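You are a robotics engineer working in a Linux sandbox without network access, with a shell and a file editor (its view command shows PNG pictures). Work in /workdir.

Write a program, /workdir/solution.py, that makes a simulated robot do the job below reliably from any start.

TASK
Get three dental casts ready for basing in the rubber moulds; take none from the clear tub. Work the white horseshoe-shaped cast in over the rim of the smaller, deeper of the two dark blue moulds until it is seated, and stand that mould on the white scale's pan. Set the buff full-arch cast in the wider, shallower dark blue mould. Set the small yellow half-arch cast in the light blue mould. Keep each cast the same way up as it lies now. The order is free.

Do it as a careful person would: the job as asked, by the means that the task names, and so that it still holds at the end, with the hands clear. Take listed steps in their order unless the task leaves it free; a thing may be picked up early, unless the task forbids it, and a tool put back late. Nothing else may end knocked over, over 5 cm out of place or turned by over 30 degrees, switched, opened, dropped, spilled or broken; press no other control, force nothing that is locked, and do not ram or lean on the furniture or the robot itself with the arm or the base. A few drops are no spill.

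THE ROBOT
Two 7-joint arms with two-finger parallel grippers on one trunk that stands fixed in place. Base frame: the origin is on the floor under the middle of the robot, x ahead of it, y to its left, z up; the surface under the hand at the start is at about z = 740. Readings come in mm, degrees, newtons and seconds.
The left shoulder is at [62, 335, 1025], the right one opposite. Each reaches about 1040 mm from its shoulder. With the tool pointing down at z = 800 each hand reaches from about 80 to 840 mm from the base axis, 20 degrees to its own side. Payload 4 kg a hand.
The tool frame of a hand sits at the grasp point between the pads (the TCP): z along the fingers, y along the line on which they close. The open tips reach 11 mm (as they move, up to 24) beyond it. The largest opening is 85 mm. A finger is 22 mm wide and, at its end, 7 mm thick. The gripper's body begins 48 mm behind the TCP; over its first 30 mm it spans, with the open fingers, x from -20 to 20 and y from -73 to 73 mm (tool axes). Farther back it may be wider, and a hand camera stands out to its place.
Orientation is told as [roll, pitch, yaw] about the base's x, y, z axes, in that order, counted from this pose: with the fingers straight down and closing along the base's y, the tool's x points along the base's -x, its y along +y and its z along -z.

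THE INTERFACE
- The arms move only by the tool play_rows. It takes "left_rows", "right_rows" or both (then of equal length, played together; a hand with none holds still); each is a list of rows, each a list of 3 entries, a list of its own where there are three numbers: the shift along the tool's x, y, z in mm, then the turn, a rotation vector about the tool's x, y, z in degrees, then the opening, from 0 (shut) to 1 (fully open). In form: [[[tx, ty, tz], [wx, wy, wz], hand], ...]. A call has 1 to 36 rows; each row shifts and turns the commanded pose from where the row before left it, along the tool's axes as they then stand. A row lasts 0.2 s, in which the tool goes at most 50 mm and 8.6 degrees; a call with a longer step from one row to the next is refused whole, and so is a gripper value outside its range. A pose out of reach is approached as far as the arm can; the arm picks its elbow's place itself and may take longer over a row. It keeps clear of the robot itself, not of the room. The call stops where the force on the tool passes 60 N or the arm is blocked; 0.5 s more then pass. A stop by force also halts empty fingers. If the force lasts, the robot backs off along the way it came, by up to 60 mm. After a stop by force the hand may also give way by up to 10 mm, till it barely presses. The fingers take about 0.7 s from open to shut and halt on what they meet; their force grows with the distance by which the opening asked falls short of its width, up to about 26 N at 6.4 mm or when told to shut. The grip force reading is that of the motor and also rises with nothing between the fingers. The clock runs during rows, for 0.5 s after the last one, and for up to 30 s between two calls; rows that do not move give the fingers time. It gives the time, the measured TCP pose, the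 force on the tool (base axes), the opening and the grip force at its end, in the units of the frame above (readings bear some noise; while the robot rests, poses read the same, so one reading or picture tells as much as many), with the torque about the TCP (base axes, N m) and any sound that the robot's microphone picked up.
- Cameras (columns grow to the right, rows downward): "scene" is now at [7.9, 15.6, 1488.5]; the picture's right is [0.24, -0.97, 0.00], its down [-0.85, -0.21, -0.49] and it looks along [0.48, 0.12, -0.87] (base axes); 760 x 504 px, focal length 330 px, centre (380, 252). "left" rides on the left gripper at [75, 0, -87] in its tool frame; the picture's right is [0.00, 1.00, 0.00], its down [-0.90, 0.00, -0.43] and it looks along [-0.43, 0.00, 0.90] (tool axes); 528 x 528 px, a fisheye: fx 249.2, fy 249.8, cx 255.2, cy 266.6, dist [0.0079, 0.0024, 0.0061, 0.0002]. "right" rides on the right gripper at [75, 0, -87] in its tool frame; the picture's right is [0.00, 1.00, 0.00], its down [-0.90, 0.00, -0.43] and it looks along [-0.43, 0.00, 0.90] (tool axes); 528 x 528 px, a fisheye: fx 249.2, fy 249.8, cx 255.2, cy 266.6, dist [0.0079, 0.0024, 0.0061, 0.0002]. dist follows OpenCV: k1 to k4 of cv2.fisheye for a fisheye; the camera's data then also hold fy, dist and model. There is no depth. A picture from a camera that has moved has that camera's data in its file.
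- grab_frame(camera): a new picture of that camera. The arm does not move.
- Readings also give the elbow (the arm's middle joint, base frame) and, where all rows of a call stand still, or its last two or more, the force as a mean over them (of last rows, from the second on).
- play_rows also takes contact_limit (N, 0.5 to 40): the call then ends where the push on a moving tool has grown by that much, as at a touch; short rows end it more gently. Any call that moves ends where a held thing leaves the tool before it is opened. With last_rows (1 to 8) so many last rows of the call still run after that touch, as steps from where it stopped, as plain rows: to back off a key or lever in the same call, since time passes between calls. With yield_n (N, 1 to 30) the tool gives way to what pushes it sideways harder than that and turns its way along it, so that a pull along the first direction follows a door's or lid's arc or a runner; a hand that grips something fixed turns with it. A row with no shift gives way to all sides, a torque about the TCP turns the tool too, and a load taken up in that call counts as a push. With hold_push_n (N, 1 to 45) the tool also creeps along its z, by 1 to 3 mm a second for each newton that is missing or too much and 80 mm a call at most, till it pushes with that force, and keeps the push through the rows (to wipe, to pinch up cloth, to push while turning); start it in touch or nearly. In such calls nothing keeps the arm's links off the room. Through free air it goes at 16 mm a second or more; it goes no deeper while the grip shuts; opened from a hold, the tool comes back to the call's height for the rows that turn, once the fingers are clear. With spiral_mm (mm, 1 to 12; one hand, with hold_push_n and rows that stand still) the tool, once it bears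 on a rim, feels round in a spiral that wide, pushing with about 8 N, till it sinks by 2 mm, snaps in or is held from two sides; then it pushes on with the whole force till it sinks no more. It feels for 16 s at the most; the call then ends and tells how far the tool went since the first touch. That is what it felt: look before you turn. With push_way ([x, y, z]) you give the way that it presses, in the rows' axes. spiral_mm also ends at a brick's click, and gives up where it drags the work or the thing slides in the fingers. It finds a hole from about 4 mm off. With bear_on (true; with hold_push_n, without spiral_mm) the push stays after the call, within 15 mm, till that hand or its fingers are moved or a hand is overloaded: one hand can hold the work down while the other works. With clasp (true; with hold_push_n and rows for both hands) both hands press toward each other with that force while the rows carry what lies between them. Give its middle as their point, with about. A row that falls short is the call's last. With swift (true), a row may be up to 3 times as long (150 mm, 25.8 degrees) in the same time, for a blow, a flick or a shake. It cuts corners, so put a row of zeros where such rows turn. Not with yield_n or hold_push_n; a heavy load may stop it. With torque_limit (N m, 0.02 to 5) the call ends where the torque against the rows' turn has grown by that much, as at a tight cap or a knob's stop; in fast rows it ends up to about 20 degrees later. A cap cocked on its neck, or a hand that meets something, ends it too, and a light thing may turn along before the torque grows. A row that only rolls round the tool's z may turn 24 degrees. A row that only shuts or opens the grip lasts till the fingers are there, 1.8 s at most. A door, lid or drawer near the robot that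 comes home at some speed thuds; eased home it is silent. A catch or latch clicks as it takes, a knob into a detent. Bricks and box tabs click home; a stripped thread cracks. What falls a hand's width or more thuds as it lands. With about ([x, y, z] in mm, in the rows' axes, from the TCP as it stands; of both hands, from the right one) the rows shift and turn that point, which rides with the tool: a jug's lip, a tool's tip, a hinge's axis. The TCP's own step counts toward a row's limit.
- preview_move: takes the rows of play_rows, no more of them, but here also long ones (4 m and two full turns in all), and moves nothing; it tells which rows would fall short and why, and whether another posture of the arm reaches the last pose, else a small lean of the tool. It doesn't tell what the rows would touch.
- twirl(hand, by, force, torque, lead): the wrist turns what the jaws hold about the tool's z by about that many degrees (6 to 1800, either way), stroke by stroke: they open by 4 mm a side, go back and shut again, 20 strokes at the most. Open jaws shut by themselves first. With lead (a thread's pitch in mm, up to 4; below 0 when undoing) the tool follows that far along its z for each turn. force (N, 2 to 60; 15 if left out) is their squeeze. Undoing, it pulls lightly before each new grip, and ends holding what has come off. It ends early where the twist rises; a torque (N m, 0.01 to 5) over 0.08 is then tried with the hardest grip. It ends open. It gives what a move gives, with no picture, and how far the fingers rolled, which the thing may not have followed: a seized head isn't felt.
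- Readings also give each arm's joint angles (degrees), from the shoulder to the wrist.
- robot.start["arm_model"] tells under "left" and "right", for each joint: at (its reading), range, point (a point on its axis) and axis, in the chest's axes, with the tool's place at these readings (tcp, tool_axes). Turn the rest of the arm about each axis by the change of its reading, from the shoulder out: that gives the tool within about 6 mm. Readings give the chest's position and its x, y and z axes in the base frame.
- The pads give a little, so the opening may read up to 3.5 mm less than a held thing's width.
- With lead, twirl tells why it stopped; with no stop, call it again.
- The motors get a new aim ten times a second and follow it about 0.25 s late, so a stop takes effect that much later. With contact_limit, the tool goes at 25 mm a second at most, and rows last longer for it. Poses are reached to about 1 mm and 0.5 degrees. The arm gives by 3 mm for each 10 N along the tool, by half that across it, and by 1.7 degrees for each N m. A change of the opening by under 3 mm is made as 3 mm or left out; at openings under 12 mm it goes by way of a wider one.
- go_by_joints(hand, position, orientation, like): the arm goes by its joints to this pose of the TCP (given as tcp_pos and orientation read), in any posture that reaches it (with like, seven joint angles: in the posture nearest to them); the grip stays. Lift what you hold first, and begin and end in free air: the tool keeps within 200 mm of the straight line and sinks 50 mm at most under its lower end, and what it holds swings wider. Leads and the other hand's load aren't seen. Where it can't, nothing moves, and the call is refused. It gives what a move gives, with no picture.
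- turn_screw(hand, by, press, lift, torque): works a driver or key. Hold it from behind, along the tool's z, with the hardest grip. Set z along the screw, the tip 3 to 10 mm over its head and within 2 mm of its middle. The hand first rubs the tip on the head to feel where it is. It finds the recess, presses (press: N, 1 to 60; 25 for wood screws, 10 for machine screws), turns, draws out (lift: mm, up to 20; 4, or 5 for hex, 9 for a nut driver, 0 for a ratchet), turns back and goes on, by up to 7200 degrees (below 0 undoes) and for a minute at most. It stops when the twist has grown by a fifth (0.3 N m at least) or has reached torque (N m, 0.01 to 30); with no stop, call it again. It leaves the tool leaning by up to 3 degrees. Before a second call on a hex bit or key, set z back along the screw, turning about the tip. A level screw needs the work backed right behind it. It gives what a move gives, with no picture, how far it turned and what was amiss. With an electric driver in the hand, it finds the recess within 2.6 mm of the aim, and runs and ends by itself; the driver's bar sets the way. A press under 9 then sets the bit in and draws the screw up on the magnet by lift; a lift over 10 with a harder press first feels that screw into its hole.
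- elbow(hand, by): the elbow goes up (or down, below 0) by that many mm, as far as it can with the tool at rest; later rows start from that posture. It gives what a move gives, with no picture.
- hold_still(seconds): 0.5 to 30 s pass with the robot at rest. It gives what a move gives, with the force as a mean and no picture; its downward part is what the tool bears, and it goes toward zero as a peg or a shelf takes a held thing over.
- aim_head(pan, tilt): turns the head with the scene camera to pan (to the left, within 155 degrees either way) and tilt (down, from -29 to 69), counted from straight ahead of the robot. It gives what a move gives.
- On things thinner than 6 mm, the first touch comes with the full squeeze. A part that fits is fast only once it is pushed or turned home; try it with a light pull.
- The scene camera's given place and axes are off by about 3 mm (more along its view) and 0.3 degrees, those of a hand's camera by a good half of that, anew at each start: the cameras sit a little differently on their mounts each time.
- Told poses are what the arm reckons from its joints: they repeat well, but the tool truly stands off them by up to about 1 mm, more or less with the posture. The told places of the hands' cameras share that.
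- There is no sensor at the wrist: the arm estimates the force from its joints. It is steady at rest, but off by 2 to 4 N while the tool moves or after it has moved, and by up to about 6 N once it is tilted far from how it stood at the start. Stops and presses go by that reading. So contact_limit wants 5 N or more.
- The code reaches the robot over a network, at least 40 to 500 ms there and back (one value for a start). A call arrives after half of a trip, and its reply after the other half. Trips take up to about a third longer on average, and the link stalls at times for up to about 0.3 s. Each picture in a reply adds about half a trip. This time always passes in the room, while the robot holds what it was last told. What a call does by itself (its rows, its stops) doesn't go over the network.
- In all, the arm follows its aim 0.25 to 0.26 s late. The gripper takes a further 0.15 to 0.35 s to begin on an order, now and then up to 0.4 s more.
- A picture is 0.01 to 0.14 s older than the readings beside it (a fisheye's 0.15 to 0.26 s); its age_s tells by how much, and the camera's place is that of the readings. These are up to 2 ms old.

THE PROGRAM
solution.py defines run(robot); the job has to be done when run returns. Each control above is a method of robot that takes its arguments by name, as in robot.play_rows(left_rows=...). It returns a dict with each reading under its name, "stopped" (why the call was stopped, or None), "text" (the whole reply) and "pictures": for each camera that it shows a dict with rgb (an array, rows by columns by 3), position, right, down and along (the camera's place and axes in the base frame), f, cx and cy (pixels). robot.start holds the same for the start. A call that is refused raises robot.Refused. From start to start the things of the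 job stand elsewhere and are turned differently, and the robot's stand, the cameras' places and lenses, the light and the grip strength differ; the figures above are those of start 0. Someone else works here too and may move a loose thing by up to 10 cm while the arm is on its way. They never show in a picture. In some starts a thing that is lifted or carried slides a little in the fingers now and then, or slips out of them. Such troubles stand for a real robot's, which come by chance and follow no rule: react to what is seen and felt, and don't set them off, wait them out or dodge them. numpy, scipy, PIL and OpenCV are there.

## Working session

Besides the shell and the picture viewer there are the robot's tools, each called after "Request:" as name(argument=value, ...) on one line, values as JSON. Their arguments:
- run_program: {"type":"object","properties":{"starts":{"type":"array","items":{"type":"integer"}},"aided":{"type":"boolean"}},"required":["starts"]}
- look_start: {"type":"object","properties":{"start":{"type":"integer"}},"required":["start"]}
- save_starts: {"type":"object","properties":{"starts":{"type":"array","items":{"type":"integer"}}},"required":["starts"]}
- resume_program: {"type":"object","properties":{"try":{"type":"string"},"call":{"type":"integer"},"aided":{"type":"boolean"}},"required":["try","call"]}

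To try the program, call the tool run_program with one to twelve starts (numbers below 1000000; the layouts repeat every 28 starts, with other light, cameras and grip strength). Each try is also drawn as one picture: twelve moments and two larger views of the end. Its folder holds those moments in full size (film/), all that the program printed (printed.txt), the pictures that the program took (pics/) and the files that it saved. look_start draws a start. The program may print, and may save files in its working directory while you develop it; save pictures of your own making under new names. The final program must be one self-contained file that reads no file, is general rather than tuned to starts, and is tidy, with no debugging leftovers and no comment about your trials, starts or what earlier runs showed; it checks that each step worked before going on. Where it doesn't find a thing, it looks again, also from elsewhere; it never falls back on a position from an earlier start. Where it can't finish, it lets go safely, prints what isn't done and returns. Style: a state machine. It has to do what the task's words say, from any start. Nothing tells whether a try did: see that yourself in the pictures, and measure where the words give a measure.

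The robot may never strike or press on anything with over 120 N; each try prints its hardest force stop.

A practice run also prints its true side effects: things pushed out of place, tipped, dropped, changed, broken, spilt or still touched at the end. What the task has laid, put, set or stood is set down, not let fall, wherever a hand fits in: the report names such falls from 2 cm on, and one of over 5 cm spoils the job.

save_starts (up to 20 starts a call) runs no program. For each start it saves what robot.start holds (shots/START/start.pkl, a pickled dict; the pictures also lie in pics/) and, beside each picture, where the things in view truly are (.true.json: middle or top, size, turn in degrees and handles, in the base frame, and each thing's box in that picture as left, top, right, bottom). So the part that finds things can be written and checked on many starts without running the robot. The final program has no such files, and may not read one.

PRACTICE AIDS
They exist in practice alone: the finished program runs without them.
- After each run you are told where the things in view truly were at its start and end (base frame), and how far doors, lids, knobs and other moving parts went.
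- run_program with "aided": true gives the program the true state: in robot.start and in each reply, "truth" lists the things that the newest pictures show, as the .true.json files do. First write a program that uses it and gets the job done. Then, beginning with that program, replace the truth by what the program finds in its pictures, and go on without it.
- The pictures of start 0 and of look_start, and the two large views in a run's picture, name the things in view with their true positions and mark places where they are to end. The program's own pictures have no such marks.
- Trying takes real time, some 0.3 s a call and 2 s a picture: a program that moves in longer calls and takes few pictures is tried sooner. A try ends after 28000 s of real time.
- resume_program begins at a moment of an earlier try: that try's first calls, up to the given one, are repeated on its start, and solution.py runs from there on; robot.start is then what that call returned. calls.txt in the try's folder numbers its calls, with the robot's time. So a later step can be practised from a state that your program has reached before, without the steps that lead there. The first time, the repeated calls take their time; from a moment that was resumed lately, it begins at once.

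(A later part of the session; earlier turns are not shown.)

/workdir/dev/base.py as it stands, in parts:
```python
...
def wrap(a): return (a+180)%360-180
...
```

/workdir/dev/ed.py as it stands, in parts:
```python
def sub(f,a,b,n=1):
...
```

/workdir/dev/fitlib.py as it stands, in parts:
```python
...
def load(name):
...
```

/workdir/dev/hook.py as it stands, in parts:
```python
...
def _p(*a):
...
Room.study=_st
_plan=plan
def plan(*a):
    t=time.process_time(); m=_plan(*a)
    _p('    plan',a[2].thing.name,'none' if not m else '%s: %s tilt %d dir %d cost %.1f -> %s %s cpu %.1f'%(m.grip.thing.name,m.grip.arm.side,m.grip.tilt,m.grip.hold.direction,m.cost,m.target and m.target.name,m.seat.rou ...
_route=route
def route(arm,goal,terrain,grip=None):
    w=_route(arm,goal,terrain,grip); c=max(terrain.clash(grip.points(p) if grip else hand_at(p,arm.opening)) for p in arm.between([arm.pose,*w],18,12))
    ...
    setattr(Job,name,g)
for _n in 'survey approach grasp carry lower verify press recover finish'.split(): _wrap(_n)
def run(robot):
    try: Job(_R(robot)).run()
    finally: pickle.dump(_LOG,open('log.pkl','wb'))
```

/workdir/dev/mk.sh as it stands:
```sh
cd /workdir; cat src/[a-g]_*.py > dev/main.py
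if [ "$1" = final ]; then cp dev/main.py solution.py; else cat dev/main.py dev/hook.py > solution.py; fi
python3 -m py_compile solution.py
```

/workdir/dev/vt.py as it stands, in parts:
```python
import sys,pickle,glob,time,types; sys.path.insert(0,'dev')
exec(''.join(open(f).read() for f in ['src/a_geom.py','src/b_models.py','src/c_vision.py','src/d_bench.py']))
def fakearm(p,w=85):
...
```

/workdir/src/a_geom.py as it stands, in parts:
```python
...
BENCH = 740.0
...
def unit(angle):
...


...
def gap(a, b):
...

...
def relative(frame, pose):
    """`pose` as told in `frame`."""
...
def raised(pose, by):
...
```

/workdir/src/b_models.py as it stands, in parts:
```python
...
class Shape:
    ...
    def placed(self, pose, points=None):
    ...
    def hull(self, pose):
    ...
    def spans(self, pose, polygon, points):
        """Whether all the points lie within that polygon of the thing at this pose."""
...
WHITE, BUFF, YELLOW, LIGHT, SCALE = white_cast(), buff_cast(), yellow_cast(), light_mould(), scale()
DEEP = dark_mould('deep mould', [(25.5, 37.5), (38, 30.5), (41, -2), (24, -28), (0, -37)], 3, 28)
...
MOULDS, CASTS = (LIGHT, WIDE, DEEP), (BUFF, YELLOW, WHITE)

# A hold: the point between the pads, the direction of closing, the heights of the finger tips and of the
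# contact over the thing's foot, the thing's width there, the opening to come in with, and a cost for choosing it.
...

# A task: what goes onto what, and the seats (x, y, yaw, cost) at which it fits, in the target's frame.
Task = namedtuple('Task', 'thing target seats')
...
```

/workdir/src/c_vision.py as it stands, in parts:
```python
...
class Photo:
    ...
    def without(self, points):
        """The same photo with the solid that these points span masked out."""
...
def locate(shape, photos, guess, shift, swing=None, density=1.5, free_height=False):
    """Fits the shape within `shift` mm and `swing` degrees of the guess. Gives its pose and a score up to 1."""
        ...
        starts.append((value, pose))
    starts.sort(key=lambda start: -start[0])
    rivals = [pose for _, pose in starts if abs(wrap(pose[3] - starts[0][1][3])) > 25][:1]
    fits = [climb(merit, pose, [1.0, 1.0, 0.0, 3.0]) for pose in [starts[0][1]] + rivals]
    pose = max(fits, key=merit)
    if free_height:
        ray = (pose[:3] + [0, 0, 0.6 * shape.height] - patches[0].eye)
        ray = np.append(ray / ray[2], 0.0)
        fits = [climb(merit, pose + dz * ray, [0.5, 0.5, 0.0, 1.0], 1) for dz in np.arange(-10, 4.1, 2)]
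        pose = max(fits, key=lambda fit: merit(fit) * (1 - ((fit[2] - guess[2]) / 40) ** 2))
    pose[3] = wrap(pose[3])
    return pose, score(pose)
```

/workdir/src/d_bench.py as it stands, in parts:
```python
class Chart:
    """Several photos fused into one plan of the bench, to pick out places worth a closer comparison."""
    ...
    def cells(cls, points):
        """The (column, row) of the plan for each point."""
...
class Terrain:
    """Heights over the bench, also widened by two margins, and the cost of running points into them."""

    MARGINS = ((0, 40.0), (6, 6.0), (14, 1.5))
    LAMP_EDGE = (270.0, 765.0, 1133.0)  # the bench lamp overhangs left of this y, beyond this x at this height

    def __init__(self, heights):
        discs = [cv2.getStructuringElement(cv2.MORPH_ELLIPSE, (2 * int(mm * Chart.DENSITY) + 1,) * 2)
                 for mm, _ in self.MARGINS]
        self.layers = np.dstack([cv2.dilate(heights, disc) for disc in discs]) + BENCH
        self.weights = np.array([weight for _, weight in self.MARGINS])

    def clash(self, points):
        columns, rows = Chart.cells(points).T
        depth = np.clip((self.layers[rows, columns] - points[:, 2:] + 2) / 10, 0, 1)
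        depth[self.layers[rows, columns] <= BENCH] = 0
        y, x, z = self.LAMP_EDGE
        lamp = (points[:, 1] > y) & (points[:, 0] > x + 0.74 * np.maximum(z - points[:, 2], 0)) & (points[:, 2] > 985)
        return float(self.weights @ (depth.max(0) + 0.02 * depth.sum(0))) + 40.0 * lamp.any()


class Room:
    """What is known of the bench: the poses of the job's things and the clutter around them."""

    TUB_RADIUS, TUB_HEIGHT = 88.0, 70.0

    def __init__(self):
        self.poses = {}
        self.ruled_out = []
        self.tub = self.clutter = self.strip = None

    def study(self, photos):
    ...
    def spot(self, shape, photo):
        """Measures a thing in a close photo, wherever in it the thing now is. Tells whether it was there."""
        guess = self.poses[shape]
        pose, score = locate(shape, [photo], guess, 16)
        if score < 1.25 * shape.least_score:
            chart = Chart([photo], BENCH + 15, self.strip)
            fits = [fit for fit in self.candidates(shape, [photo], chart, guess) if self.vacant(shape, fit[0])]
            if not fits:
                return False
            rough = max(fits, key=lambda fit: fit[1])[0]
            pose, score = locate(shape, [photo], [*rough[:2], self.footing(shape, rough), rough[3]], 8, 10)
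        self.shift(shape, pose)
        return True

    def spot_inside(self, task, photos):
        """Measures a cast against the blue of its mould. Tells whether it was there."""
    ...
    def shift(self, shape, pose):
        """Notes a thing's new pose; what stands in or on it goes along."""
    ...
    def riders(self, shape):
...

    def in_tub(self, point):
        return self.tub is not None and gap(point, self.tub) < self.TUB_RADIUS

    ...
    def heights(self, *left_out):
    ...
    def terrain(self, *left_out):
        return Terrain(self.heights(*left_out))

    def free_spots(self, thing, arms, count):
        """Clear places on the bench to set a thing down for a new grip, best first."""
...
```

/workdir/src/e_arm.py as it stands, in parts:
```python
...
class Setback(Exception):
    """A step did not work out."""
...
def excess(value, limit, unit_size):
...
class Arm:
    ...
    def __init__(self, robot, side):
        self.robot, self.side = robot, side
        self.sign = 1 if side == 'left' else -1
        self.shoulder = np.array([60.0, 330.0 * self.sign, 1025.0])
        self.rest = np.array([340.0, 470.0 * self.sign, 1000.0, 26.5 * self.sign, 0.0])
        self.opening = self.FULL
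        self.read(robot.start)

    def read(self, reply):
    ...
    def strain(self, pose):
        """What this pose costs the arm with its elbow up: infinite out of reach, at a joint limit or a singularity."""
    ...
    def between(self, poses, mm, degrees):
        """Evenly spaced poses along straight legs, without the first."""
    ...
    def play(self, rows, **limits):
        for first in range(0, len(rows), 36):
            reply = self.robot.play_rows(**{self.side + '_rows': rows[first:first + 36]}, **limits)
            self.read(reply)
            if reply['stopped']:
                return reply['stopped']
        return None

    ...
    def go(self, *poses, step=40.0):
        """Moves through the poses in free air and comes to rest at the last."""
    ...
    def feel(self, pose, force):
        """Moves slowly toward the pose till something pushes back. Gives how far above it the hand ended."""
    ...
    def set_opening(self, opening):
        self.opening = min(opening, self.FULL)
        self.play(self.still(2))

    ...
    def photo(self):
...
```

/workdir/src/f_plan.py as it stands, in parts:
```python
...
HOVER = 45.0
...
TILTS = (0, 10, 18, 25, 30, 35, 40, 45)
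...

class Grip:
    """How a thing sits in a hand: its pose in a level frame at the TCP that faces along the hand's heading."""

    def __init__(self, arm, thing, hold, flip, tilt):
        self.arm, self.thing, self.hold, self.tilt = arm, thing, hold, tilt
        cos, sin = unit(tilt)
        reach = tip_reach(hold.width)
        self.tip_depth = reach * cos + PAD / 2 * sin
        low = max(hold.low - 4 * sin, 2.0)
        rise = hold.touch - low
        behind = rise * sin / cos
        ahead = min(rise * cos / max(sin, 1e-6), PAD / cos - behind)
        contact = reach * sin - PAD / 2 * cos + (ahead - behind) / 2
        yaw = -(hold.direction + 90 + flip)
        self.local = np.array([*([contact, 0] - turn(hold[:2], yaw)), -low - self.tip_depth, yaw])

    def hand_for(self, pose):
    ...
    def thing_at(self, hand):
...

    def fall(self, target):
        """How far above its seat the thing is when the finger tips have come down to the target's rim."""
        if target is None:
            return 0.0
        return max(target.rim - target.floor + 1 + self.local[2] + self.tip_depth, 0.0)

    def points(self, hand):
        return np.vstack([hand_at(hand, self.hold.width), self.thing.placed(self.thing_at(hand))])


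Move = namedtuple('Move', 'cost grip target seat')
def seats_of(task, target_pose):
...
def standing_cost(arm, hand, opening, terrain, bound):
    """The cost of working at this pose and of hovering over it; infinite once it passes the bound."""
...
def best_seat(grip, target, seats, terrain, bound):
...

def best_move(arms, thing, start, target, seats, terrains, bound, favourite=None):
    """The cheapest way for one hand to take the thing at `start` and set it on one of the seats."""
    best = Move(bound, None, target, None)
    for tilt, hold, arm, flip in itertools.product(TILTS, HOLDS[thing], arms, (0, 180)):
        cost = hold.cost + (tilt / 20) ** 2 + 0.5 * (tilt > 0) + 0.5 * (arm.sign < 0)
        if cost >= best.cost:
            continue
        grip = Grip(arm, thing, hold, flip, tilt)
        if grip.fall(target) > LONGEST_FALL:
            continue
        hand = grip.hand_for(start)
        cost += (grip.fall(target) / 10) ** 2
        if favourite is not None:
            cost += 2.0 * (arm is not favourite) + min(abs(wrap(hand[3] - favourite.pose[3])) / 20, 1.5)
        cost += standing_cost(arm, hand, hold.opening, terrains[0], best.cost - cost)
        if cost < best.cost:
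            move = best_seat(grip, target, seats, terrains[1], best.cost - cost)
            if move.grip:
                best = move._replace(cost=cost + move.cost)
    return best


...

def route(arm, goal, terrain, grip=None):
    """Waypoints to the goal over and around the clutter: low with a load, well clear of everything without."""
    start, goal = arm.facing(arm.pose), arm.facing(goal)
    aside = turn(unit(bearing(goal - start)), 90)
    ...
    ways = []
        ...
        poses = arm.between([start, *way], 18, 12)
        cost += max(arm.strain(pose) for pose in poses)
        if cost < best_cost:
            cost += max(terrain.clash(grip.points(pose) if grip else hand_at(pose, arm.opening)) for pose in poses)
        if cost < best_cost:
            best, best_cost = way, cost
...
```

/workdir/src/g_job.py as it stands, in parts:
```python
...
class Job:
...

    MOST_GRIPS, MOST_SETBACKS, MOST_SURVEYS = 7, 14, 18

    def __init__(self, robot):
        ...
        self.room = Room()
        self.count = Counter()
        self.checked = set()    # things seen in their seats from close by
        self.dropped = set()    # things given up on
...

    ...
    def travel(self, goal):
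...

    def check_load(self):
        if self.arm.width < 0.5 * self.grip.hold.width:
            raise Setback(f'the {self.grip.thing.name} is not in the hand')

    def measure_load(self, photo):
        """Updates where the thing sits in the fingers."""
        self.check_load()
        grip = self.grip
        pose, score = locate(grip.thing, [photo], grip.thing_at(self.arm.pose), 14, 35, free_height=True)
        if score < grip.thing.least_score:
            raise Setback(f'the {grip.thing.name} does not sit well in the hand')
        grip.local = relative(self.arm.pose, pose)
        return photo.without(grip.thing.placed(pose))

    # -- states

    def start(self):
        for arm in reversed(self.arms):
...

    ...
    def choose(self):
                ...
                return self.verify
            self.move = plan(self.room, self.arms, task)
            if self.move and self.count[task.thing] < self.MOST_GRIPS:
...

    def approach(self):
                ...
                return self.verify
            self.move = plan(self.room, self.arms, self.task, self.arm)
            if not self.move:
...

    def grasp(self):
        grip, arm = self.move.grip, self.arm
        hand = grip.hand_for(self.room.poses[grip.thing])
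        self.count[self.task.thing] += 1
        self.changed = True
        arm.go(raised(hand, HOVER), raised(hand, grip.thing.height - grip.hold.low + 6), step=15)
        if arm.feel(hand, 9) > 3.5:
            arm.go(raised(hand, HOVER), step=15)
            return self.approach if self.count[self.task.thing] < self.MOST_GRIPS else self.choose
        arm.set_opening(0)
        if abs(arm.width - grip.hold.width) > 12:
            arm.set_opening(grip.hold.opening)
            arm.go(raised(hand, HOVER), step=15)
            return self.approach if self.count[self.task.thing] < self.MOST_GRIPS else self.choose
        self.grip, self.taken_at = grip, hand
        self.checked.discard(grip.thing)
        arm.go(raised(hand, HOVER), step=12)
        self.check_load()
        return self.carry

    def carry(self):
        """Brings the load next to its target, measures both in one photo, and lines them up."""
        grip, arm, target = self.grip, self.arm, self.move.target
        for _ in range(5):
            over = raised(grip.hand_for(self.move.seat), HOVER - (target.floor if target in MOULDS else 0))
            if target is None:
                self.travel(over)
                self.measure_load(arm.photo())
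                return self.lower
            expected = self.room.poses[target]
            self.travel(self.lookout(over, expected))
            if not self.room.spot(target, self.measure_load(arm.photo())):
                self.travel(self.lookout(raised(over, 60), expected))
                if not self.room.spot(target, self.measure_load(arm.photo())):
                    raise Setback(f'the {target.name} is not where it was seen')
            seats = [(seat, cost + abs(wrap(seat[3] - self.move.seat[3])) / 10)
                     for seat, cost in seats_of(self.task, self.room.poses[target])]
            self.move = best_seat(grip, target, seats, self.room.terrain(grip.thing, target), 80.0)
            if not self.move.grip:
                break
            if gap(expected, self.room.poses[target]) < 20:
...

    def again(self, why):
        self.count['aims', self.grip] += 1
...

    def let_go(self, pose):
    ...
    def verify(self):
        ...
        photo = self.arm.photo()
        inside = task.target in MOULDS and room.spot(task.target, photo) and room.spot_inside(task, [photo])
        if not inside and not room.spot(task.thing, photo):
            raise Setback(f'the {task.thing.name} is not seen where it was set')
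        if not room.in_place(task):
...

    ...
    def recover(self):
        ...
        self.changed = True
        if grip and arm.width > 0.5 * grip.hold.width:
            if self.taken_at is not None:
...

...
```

```bash
cd /workdir && python3 - <<'E'
exec(open('dev/ed.py').read())
B='src/b_models.py'; C='src/c_vision.py'; D='src/d_bench.py'; A='src/e_arm.py'; F='src/f_plan.py'; G='src/g_job.py'; H='dev/hook.py'
between(B,"# A hold: the point","# A task:",'''# A hold: the point between the pads, the direction of closing, the heights of the finger tips and of the contact
# over the thing's foot, its width there, the opening to come in with, a cost, and the steepest tilt of the hand.
Hold = namedtuple('Hold', 'x y direction low touch width opening cost steepest', defaults=(0, 40))
HOLDS = {
    WHITE: [Hold(0, 12, 0, 14, 19, 61, 80), Hold(0, -16, 90, 2.5, 6, 32, 50, 3, 10)],
    BUFF: [Hold(-4, -1, 22, 13, 20, 52, 74), Hold(2, -16, -14, 14, 19, 60, 80, 0.2),
           Hold(4, -9, 150, 11.5, 18, 65, 84, 0.2), Hold(8.5, -3.5, 130, 12.5, 18, 63.5, 84, 0.4),
           Hold(-2, -5, 22, 2.5, 5, 56, 74), Hold(0, -11, 5, 2.5, 5, 59, 76), Hold(-3, -2, 42, 2.5, 5, 56, 74),
           Hold(-4.5, 1, 60, 2.5, 5, 54, 74, 1.5)],
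    YELLOW: [Hold(-1, 2, 0, 2.5, 5, 33, 50)],
    DEEP: [Hold(0, 0, 90, 10, 25, 74.5, 85)],
}
PRESSES = [Hold(0, 4, 0, 22, 22, 42, 42), Hold(3, -20, 0, 23.5, 23.5, 12, 12)]

''')
sub(C,"np.arange(-10, 4.1, 2)]","np.arange(-10, 10.1, 2)]")
sub(C,"(1 - ((fit[2] - guess[2]) / 40) ** 2))","(1 - abs(fit[2] - guess[2]) / 60))")
between(D,'    """Heights over the bench, also','\n\nclass Room',"""    \"\"\"Heights over the bench, also widened by two margins, and the cost of running points into them.\"\"\"

    MARGINS = ((0, 40.0), (6, 6.0), (14, 1.5))
    LAMP_LOW, LAMP_REACH = 985.0, 115.0     # above this height the bench lamp leans out from the wall, by so much

    def __init__(self, heights, wall):
        discs = [cv2.getStructuringElement(cv2.MORPH_ELLIPSE, (2 * int(mm * Chart.DENSITY) + 1,) * 2)
                 for mm, _ in self.MARGINS]
        self.layers = np.dstack([cv2.dilate(heights, disc) for disc in discs]) + BENCH
        self.weights = np.array([weight for _, weight in self.MARGINS])
        self.wall = wall

    def under(self, points):
        columns, rows = Chart.cells(points).T
        return self.layers[rows, columns]

    def covers(self, points):
        \"\"\"Whether any of the points is over something other than the bare bench.\"\"\"
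        return bool((self.under(points)[:, 1] > BENCH).any())

    def clash(self, points):
        tops = self.under(points)
        depth = np.clip((tops - points[:, 2:] + 2) / 10, 0, 1) * (tops > BENCH)
        lamp = points[:, 0] > self.wall - np.minimum(0.75 * (points[:, 2] - self.LAMP_LOW), self.LAMP_REACH)
        return float(self.weights @ (depth.max(0) + 0.02 * depth.sum(0))) + 40.0 * lamp.any()
""")
sub(D,"        return Terrain(self.heights(*left_out))","        return Terrain(self.heights(*left_out), Chart.MIDDLE[0] - Chart.HALF + self.strip.stop / Chart.DENSITY)")
sub(D,"""rough[3]], 8, 10)
        self.shift(shape, pose)
        return True
""","""rough[3]], 8, 10)
        if score > shape.least_score:
            self.shift(shape, pose)
        return score > shape.least_score
""")
sub(D,"    def in_tub(self, point):",'''    def props(self, shape):
        """The moulds, or the scale, that this thing lies partly in or on."""
        points = shape.hull(self.poses[shape])
        bases = (SCALE,) + (MOULDS if shape in CASTS else ())
        return tuple(base for base in bases if base in self.poses
                     and any(base.spans(self.poses[base], 0.96 * base.outline, [point]) for point in points))

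    def in_tub(self, point):''')
between(F,"TILTS = ","\n\nclass Grip","""TILTS = (0, 10, 18, 25, 30, 35, 40)
LONGEST_FALL = 17.0
REGRIP_COST = 6.0
""")
between(F,"    def fall(self, target):","    def points(self",'''    def lowest(self, target):
        """How far above its seat the thing is when the finger tips have come down to the target's rim."""
        rim = target.rim - target.floor + 1 if target in MOULDS else -8.0
        return rim + self.local[2] + self.tip_depth

    def fall(self, target):
        return max(self.lowest(target), 0.0)

''')
between(F,"def best_move(","def route(",'''class Planner:
    """Chooses the arm, the hold and the seat for each move."""

    def __init__(self, room, arms):
        self.room, self.arms = room, arms
        self.misses = Counter()     # holds that have closed on nothing
        self.favourite = None       # the arm that already stands at the thing

    def grips(self, thing):
        for tilt, hold, arm, flip in itertools.product(TILTS, HOLDS[thing], self.arms, (0, 180)):
            if tilt <= hold.steepest:
                lean = (tilt / 20) ** 2 + 0.5 * (tilt > 0) + excess(tilt, 33, 3)
                yield (hold.cost + lean + 0.5 * (arm.sign < 0) + 3 * self.misses[hold] + 2 * self.misses[hold, tilt],
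                       Grip(arm, thing, hold, flip, tilt))

    def best_move(self, thing, start, target, seats, terrains, bound):
        """The cheapest way for one hand to take the thing at `start` and set it on one of the seats."""
        best = Move(bound, None, target, None)
        for cost, grip in self.grips(thing):
            hand = grip.hand_for(start)
            cost += (grip.fall(target) / 10) ** 2
            if self.favourite:
                cost += 2.0 * (grip.arm is not self.favourite)
                cost += min(abs(wrap(hand[3] - self.favourite.pose[3])) / 20, 1.5)
            if cost >= best.cost or grip.fall(target) > LONGEST_FALL:
                continue
            cost += standing_cost(grip.arm, hand, grip.hold.opening, terrains[0], best.cost - cost)
            if cost < best.cost:
                move = best_seat(grip, target, seats, terrains[1], best.cost - cost)
                if move.grip:
                    best = move._replace(cost=cost + move.cost)
        return best

    def stops(self, thing):
        """Poses on the bare bench at which the thing can be set down for a new grip."""
        spots = self.room.free_spots(thing, self.arms, 4)
        return [np.array([*spot, BENCH, yaw]) for spot in spots for yaw in range(-180, 180, 30)]

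    def plan(self, task, favourite=None):
        """The next move toward the task: straight to the target, or first by way of a clear place on the bench."""
        self.favourite = favourite
        room, thing, target = self.room, task.thing, task.target
        start, seats, props = room.poses[thing], seats_of(task, room.poses[target]), room.props(thing)
        terrains = room.terrain(thing, *props), room.terrain(thing, target)
        best = Move(150.0, None, target, None)
        if not props:
            best = self.best_move(thing, start, target, seats, terrains, best.cost)
        for moved in (thing, target) if target in HOLDS and not props else (thing,):
            if best.cost < REGRIP_COST + 3:
                break
            around = room.terrain(moved, *props), room.terrain(moved)
            for stop in self.stops(moved):
                first = self.best_move(moved, room.poses[moved], None, [(stop, REGRIP_COST)], around, best.cost)
                if first.grip:
                    then = (stop, target, seats) if moved is thing else (start, target, seats_of(task, stop))
                    second = self.best_move(thing, *then, terrains, best.cost - first.cost)
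                    if second.grip:
                        best = first._replace(cost=first.cost + second.cost)
        return best if best.grip else None


''')
sub(F,'''"""Waypoints to the goal over and around the clutter: low with a load, well clear of everything without."""''','''"""Waypoints to the goal, clear of the clutter; a load goes over the bare bench where it can."""''')
sub(F,"""        cost += max(arm.strain(pose) for pose in poses)
""","""        cost += max(arm.strain(pose) for pose in poses)
        if grip:
            cost += 0.4 * sum(terrain.covers(grip.thing.hull(grip.thing_at(pose))) for pose in poses)
""")
# job
sub(G,"        self.count = Counter()\n","        self.planner = Planner(self.room, self.arms)\n        self.count = Counter()\n")
sub(G,"plan(self.room, self.arms, task)","self.planner.plan(task)"); sub(G,"plan(self.room, self.arms, self.task, self.arm)","self.planner.plan(self.task, self.arm)")
sub(G,"MOST_GRIPS, MOST_SETBACKS, MOST_SURVEYS = 7, 14, 18","MOST_GRIPS, MOST_SETBACKS, MOST_SURVEYS = 12, 20, 26")
between(G,"    def check_load(self):","    # -- states",'''    def check_load(self):
        if self.arm.width < 0.5 * self.grip.width:
            raise Setback(f'the {self.grip.thing.name} is not in the hand')

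    def measure_load(self, photo):
        """Follows the load if it has slid in the fingers. Gives the photo without it."""
        self.check_load()
        grip, expected = self.grip, self.grip.thing_at(self.arm.pose)
        pose, score = locate(grip.thing, [photo], expected, 14, 30, free_height=True)
        slide = relative(expected, pose)
        if score > 1.5 * grip.thing.least_score and (np.linalg.norm(slide[:3]) > 2.5 or abs(slide[3]) > 4):
            grip.local = relative(self.arm.pose, pose)
        elif score < grip.thing.least_score and abs(self.arm.width - grip.width) > 4:
            raise Setback(f'the {grip.thing.name} does not sit well in the hand')
        return photo.without(grip.thing.placed(grip.thing_at(self.arm.pose)))

''')
between(G,"    def grasp(self):","    def again(self",'''    def grasp(self):
        """Closes on the thing, notes how it sits in the fingers, and lifts it."""
        grip, arm, room = self.move.grip, self.arm, self.room
        thing, hold = grip.thing, grip.hold
        hand, askew = grip.hand_for(room.poses[thing]), bool(room.props(thing))
        hollow = thing is DEEP and not room.riders(DEEP)
        self.count[self.task.thing] += 1
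        self.changed = True
        arm.go(raised(hand, HOVER), raised(hand, thing.height - hold.low + (22 if askew else 6)), step=15)
        down = arm.feel(hand, 9) < 3.5
        if down or askew:
            arm.set_opening(hold.width - 10 if hollow else 0)
        if arm.opening == hold.opening or arm.width < (8 if askew else hold.width - 12):
            arm.set_opening(hold.opening)
            arm.go(raised(hand, HOVER), step=15)
            self.planner.misses.update([hold, (hold, grip.tilt)])
            return self.approach_anew
        self.grip, self.taken_at, grip.width = grip, arm.pose, arm.width
        self.checked.discard(thing)
        pose, score = locate(thing, [arm.photo()], room.poses[thing], 10, 20)
        grip.local = relative(arm.pose, pose if score > 1.5 * thing.least_score else room.poses[thing])
        arm.go(raised(hand, HOVER), step=12)
        self.check_load()
        return self.carry

    def approach_anew(self):
        """After a grip that missed: finds the thing again before planning another."""
        thing = self.move.grip.thing
        if not self.room.spot(thing, self.arm.photo()):
            raise Setback(f'the {thing.name} is not seen after a missed grip')
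        return self.choose

    def carry(self):
        """Brings the load next to its target, measures both in one photo, and lines them up."""
        grip, arm, target = self.grip, self.arm, self.move.target
        for _ in range(5):
            over = raised(grip.hand_for(self.move.seat), BENCH + HOVER - self.move.seat[2])
            if target is None:
                self.travel(over)
                self.measure_load(arm.photo())
                return self.lower
            expected = self.room.poses[target]
            if target is SCALE:
                self.travel(over)
                self.room.spot(target, self.measure_load(arm.photo()))
            elif not any(self.sight(target, raised(over, lift)) for lift in (0, 60)):
                raise Setback(f'the {target.name} is not where it was seen')
            seats = [(seat, cost + abs(wrap(seat[3] - self.move.seat[3])) / 10)
                     for seat, cost in seats_of(self.task, self.room.poses[target])]
            self.move = best_seat(grip, target, seats, self.room.terrain(grip.thing, target), 80.0)
            if not self.move.grip:
                break
            if gap(expected, self.room.poses[target]) < 20:
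                return self.lower
        raise Setback(f'this grip cannot set the {grip.thing.name} in place')

    def sight(self, mould, over):
        """Measures the mould from a pose in which the camera sees it past the load."""
        grip, terrain, options = self.grip, self.room.terrain(self.grip.thing), []
        for back, swerve, lift in itertools.product((95, 65, 30, 0), (0, 35, -35), (0, 25, 50)):
            pose = raised(over, lift)
            pose[:2] = self.room.poses[mould][:2] - back * unit(over[3] + swerve)
            cost = (95 - back) / 30 + abs(swerve) / 35 + lift / 8 + self.arm.strain(pose) / 2
            cost += terrain.clash(grip.points(pose)) + 2 * terrain.covers(grip.thing.hull(grip.thing_at(pose)))
            options.append((cost, pose))
        self.travel(min(options, key=lambda option: option[0])[1])
        return self.room.spot(mould, self.measure_load(self.arm.photo()))

    def lower(self):
        """Sets the load down by touch and lets go."""
        grip, arm, target, seat = self.grip, self.arm, self.move.target, self.move.seat
        clear = 12.0 + (target.height - target.floor if target else 0)
        if target in MOULDS:
            self.travel(raised(grip.hand_for(seat), max(clear, 32)))
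            expected = self.room.poses[target]
            pose, score = locate(target, [self.measure_load(arm.photo())], expected, 12, 15)
            if score < 0.8 * target.least_score or gap(pose, expected) > 5:
                return self.again(f'the {target.name} does not stay in place')
        hand, lowest = grip.hand_for(seat), grip.lowest(target)
        arm.go(raised(hand, max(clear, 24)), raised(hand, clear - 4), step=10)
        short = arm.feel(raised(hand, lowest), 7) + min(lowest, 0)
        self.check_load()
        if short > 8 and target:
            arm.go(raised(hand, clear + 8), step=12)
            return self.again(f'the {grip.thing.name} meets something before its seat')
        self.let_go(seat)
        return self.verify if target else self.approach_anew

''')
sub(G,'''"""After a grip that missed: finds the thing again before planning another."""''','''"""Finds the thing again under the hand, before the next move is planned."""''')
sub(G,"is not seen after a missed grip","is not where the hand left it")
sub(G,"approach_anew","refind",0)
sub(G,"        inside = task.target in MOULDS and room.spot(task.target, photo) and room.spot_inside(task, [photo])\n","        room.spot(task.target, photo)\n        inside = task.thing is WHITE and room.spot_inside(task, [photo])\n")
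sub(G,"if grip and arm.width > 0.5 * grip.hold.width:","if grip and arm.width > 0.5 * grip.width and not arm.lost:")
sub(F,"        self.arm, self.thing, self.hold, self.tilt = arm, thing, hold, tilt\n","        self.arm, self.thing, self.hold, self.tilt, self.width = arm, thing, hold, tilt, hold.width\n")
sub(A,"        self.opening = self.FULL\n","        self.opening = self.FULL\n        self.lost = False       # whether the load has left the fingers since they last moved\n")
sub(A,"            if reply['stopped']:\n","            if reply['stopped']:\n                self.lost |= 'left the tool' in reply['stopped'] and self.opening == 0\n")
sub(A,"        self.opening = min(opening, self.FULL)\n","        self.opening, self.lost = min(opening, self.FULL), False\n")
sub(G,"    def check_load(self):\n        if self.arm.width","    def check_load(self):\n        if self.arm.lost or self.arm.width")
# hook
sub(H,"_plan=plan\ndef plan(*a):\n    t=time.process_time(); m=_plan(*a)\n    _p('    plan',a[2].thing.name,","_plan=Planner.plan\ndef _pl(*a):\n    t=time.process_time(); m=_plan(*a)\n    _p('    plan',a[1].thing.name,")
sub(H,"_route=route\n","Planner.plan=_pl\n_route=route\n")
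sub(H,"'%s: %s tilt %d dir %d cost","'%s: %s tilt %d dir %s cost"); sub(H,"m.grip.hold.direction,m.cost","'%d/%d'%(m.grip.hold.direction,m.grip.hold.low),m.cost")
sub(H,"approach grasp carry","approach grasp refind carry")
sub(H,"    finally: pickle.dump(_LOG,open('log.pkl','wb'))","    finally:\n        import gzip; pickle.dump(_LOG,gzip.open('log.pkl.gz','wb',3))")
E
sed -i "s#pickle.load(open(\([^)]*\)log.pkl'\([^,]*\),'rb'))#pickle.load(__import__('gzip').open(\1log.pkl.gz'\2))#" dev/fits.py dev/t5.py dev/t6.py dev/t7.py; grep -n "log.pkl" dev/fits.py dev/t6.py | cut -c1-170; sh dev/mk.sh; cat dev/t4.py
```

```text
dev/fits.py:3:L=[l for l in pickle.load(__import__('gzip').open('runs/%s/log.pkl.gz'%sys.argv[1])) if l[0]=='fit']
dev/t6.py:4:L=[l for l in pickle.load(__import__('gzip').open(sys.argv[1]+'/log.pkl.gz')) if l[0]=='survey'][int(sys.argv[2])]
import sys,pickle,glob,time,types,json
exec(open('dev/main.py').read())
TN={WHITE:'white lower cast',BUFF:'buff upper cast',YELLOW:'numbered yellow part cast',DEEP:'medium base former',WIDE:'large base former',LIGHT:'small base former',SCALE:'kitchen scale pan'}
def world(s):
    d=pickle.load(open(f'shots/{s}/start.pkl','rb')); T={}
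    for c in ['scene','left','right']:
        for t in json.load(open(f'shots/{s}/pics/000_{c}.true.json'))['things']: T.setdefault(t['name'],t)
    R=Room(); pan=np.array(T[TN[SCALE]]['top'][:2])
    for sh in TN: t=T[TN[sh]]; R.poses[sh]=np.array([*(pan+turn([0,-104],-90)),740,-90]) if sh is SCALE else np.array([*t['centre'][:2],740,t['yaw']],float)
    R.clutter=np.zeros((520,520),np.float32); R.tub=pan+[60,666]; R.strip=slice(Chart.cells(pan-[252,0])[0],Chart.cells(pan+[318,0])[0]); R.clutter[:,R.strip.stop:]=1000
    for o,r,h in (((182,290),35,90),((277,450),28,135),((60,666),88,70),((-152,593),25,45)): cv2.circle(R.clutter,Chart.cells(pan+o).tolist(),r//2,h,-1)
    rob=types.SimpleNamespace(start=d); return R,[Arm(rob,'left'),Arm(rob,'right')]
def dry(R,arms):
    out=[]
    for task in TASKS:
        for i in range(4):
            if R.in_place(task): break
            t=time.time(); m=plan(R,arms,task)
            if not m: out.append(task.thing.name[:1]+':NONE'); break
            out.append('%s:%s%d/%d=%.0f%s'%(m.grip.thing.name[:1],m.grip.arm.side[0].upper(),m.grip.tilt,m.grip.hold.direction,m.cost,'' if m.target else '~(%.0fs)'%(time.time()-t)))
            R.shift(m.grip.thing,m.seat)
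    return ' '.join(out)
if __name__=='__main__':
    for s in range(28): print(s,dry(*world(s)),flush=True)
```

```bash
cd /workdir && ls && ls src dev runs && wc -l src/* solution.py && cat dev/mk.sh && cat dev/hook.py
```

```text
__pycache__
dev
pics
runs
shots
solution.py
src
start0
view
dev:
arm0.py
base.py
cam.py
e1.py
e2.py
e3.py
e4.py
e5.py
ed.py
exp1.py
exp2.py
exp3.py
exp4.py
exp5.py
exp_tail.py
fit1.py
fitlib.py
fits.py
hook.py
lamp.py
lamp2.py
lamp3.py
list.py
main.py
mk.sh
mont.py
o1.py
o2.py
pics.py
sum.py
sv.py
t1.py
t2.py
t3.py
t4.py
t5.py
t6.py
t7.py
t8.py
v1.py
v2.py
v3.py
vt.py
wq.npy
wt.py

runs:
003_start0
004_start1
004_start12
004_start16
005_start12
006_start0
007_start2
008_start13
008_start25
009_start13
009_start25
009_start26
009_start3
010_start0
010_start2
011_start1
011_start13
011_start15
011_start17
011_start24
011_start26
012_start13
013_start13
014_start13
015_start13
016_start13
017_start17
018_start15

src:
a_geom.py
b_models.py
c_vision.py
d_bench.py
e_arm.py
f_plan.py
g_job.py
    86 src/a_geom.py
   146 src/b_models.py
   179 src/c_vision.py
   268 src/d_bench.py
   135 src/e_arm.py
   161 src/f_plan.py
   326 src/g_job.py
  1372 solution.py
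  2673 total
cd /workdir; cat src/[a-g]_*.py > dev/main.py
if [ "$1" = final ]; then cp dev/main.py solution.py; else cat dev/main.py dev/hook.py > solution.py; fi
python3 -m py_compile solution.py


# ======== development hook
import pickle, time, sys
_TN={WHITE:'white lower cast',BUFF:'buff upper cast',YELLOW:'numbered yellow part cast',DEEP:'medium base former',WIDE:'large base former',LIGHT:'small base former',SCALE:'kitchen scale pan'}
_T={}; _LOG=[]; _out=open('log.txt','w'); _S={'t':0}
def _p(*a):
    print(*[np.round(x,1).tolist() if isinstance(x,np.ndarray) else round(float(x),2) if isinstance(x,(float,np.floating)) else x for x in a],file=_out,flush=True)
def _tp(sh):
    sh=[s for s in _TN if s.name==sh.name][0]; t=_T.get(_TN[sh])
    if t is None: return None
    return np.array([*(np.array(t['top'][:2])+turn([0,-104],t['yaw'])),740,t['yaw']]) if sh is SCALE else np.array([*t['centre'][:2],t['foot_top_z'][0],t['yaw']],float)
def _err(sh,p):
    t=_tp(sh)
    if t is None: return ''
    e=p-t; e[3]=wrap(e[3]); return 'err %s tilt %s'%(np.round(e,1).tolist(),_T[_TN[[s for s in _TN if s.name==sh.name][0]]].get('tilt'))
class _R:
    def __init__(s,r): s.r=r; s.start=r.start; s.Refused=r.Refused; s.n=0
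    def __getattr__(s,k):
        def f(**a):
            rep=getattr(s.r,k)(**a); s.n+=1; _S['t']=rep.get('time_s',_S['t']); _S['n']=s.n
            _S['rep']=rep
            if k=='grab_frame':
                for t in rep.get('truth',[]): _T[t['name']]=t
            if rep.get('stopped') and 'as much as was asked' not in rep['stopped']: _p('   STOP',s.n,rep['stopped'][:90])
            return rep
        return f
_locate=locate
def locate(shape,photos,guess,shift,*a,**k):
    p,s=_locate(shape,photos,guess,shift,*a,**k)
    if shift<30 and len(photos)==1:
        _p('    see',_S['n'],shape.name,'HAND' if k.get('free_height') else '',p,s,_err(shape,p))
        _LOG.append(('fit',shape.name,photos[0].pic,np.packbits(photos[0].clear>0),np.array(guess),p,s,_tp(shape),k.get('free_height')))
    return p,s
_study=Room.study
def _st(self,photos):
    _study(self,photos); _LOG.append(('survey',[(p.pic,np.packbits(p.clear>0)) for p in photos],dict(_T)))
    _p('    study',' '.join('%s:%s'%(sh.name[:4],'none' if sh not in self.poses else self.poses[sh].round().astype(int).tolist() if _tp(sh) is None else round(gap(self.poses[sh],_tp(sh)))) for sh in _TN),'tub',self.tub)
Room.study=_st
_plan=Planner.plan
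def _pl(*a):
    t=time.process_time(); m=_plan(*a)
    _p('    plan',a[1].thing.name,'none' if not m else '%s: %s tilt %d dir %s cost %.1f -> %s %s cpu %.1f'%(m.grip.thing.name,m.grip.arm.side,m.grip.tilt,'%d/%d'%(m.grip.hold.direction,m.grip.hold.low),m.cost,m.target and m.target.name,m.seat.round().tolist(),time.process_time()-t)); return m
Planner.plan=_pl
_route=route
def route(arm,goal,terrain,grip=None):
    w=_route(arm,goal,terrain,grip); c=max(terrain.clash(grip.points(p) if grip else hand_at(p,arm.opening)) for p in arm.between([arm.pose,*w],18,12))
    if c>7 or (grip and w[1][2]>max(goal[2],arm.pose[2])+5): _p('    route clash',c,'via',w[1],'goal',goal)
    return w
_feel=Arm.feel
def _f(self,pose,force):
    r=_feel(self,pose,force); _p('    feel',force,'left',r,'F',np.array(_S['rep'][self.side+'_ft_force']),'w',self.width,'touch' if _S['rep']['stopped'] else ''); return r
Arm.feel=_f
_so=Arm.set_opening
def _o(self,o):
    _so(self,o)
    if o==0: _p('    shut',self.width,_S['rep'][self.side+'_gripper_force'])
Arm.set_opening=_o
def _wrap(name):
    f=getattr(Job,name)
    def g(self):
        a=self.arm
        _p(name,_S.get('n'),'t',round(_S['t']),*(('w',a.width,'j',[round(j) for j in a.joints]) if a and name in('grasp','carry','verify','recover') else ()))
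        try: return f(self)
        except Exception as e: _p('  !!',repr(e)); raise
    setattr(Job,name,g)
for _n in 'survey approach grasp refind carry lower verify press recover finish'.split(): _wrap(_n)
def run(robot):
    try: Job(_R(robot)).run()
    finally:
        import gzip; pickle.dump(_LOG,gzip.open('log.pkl.gz','wb',3))
```

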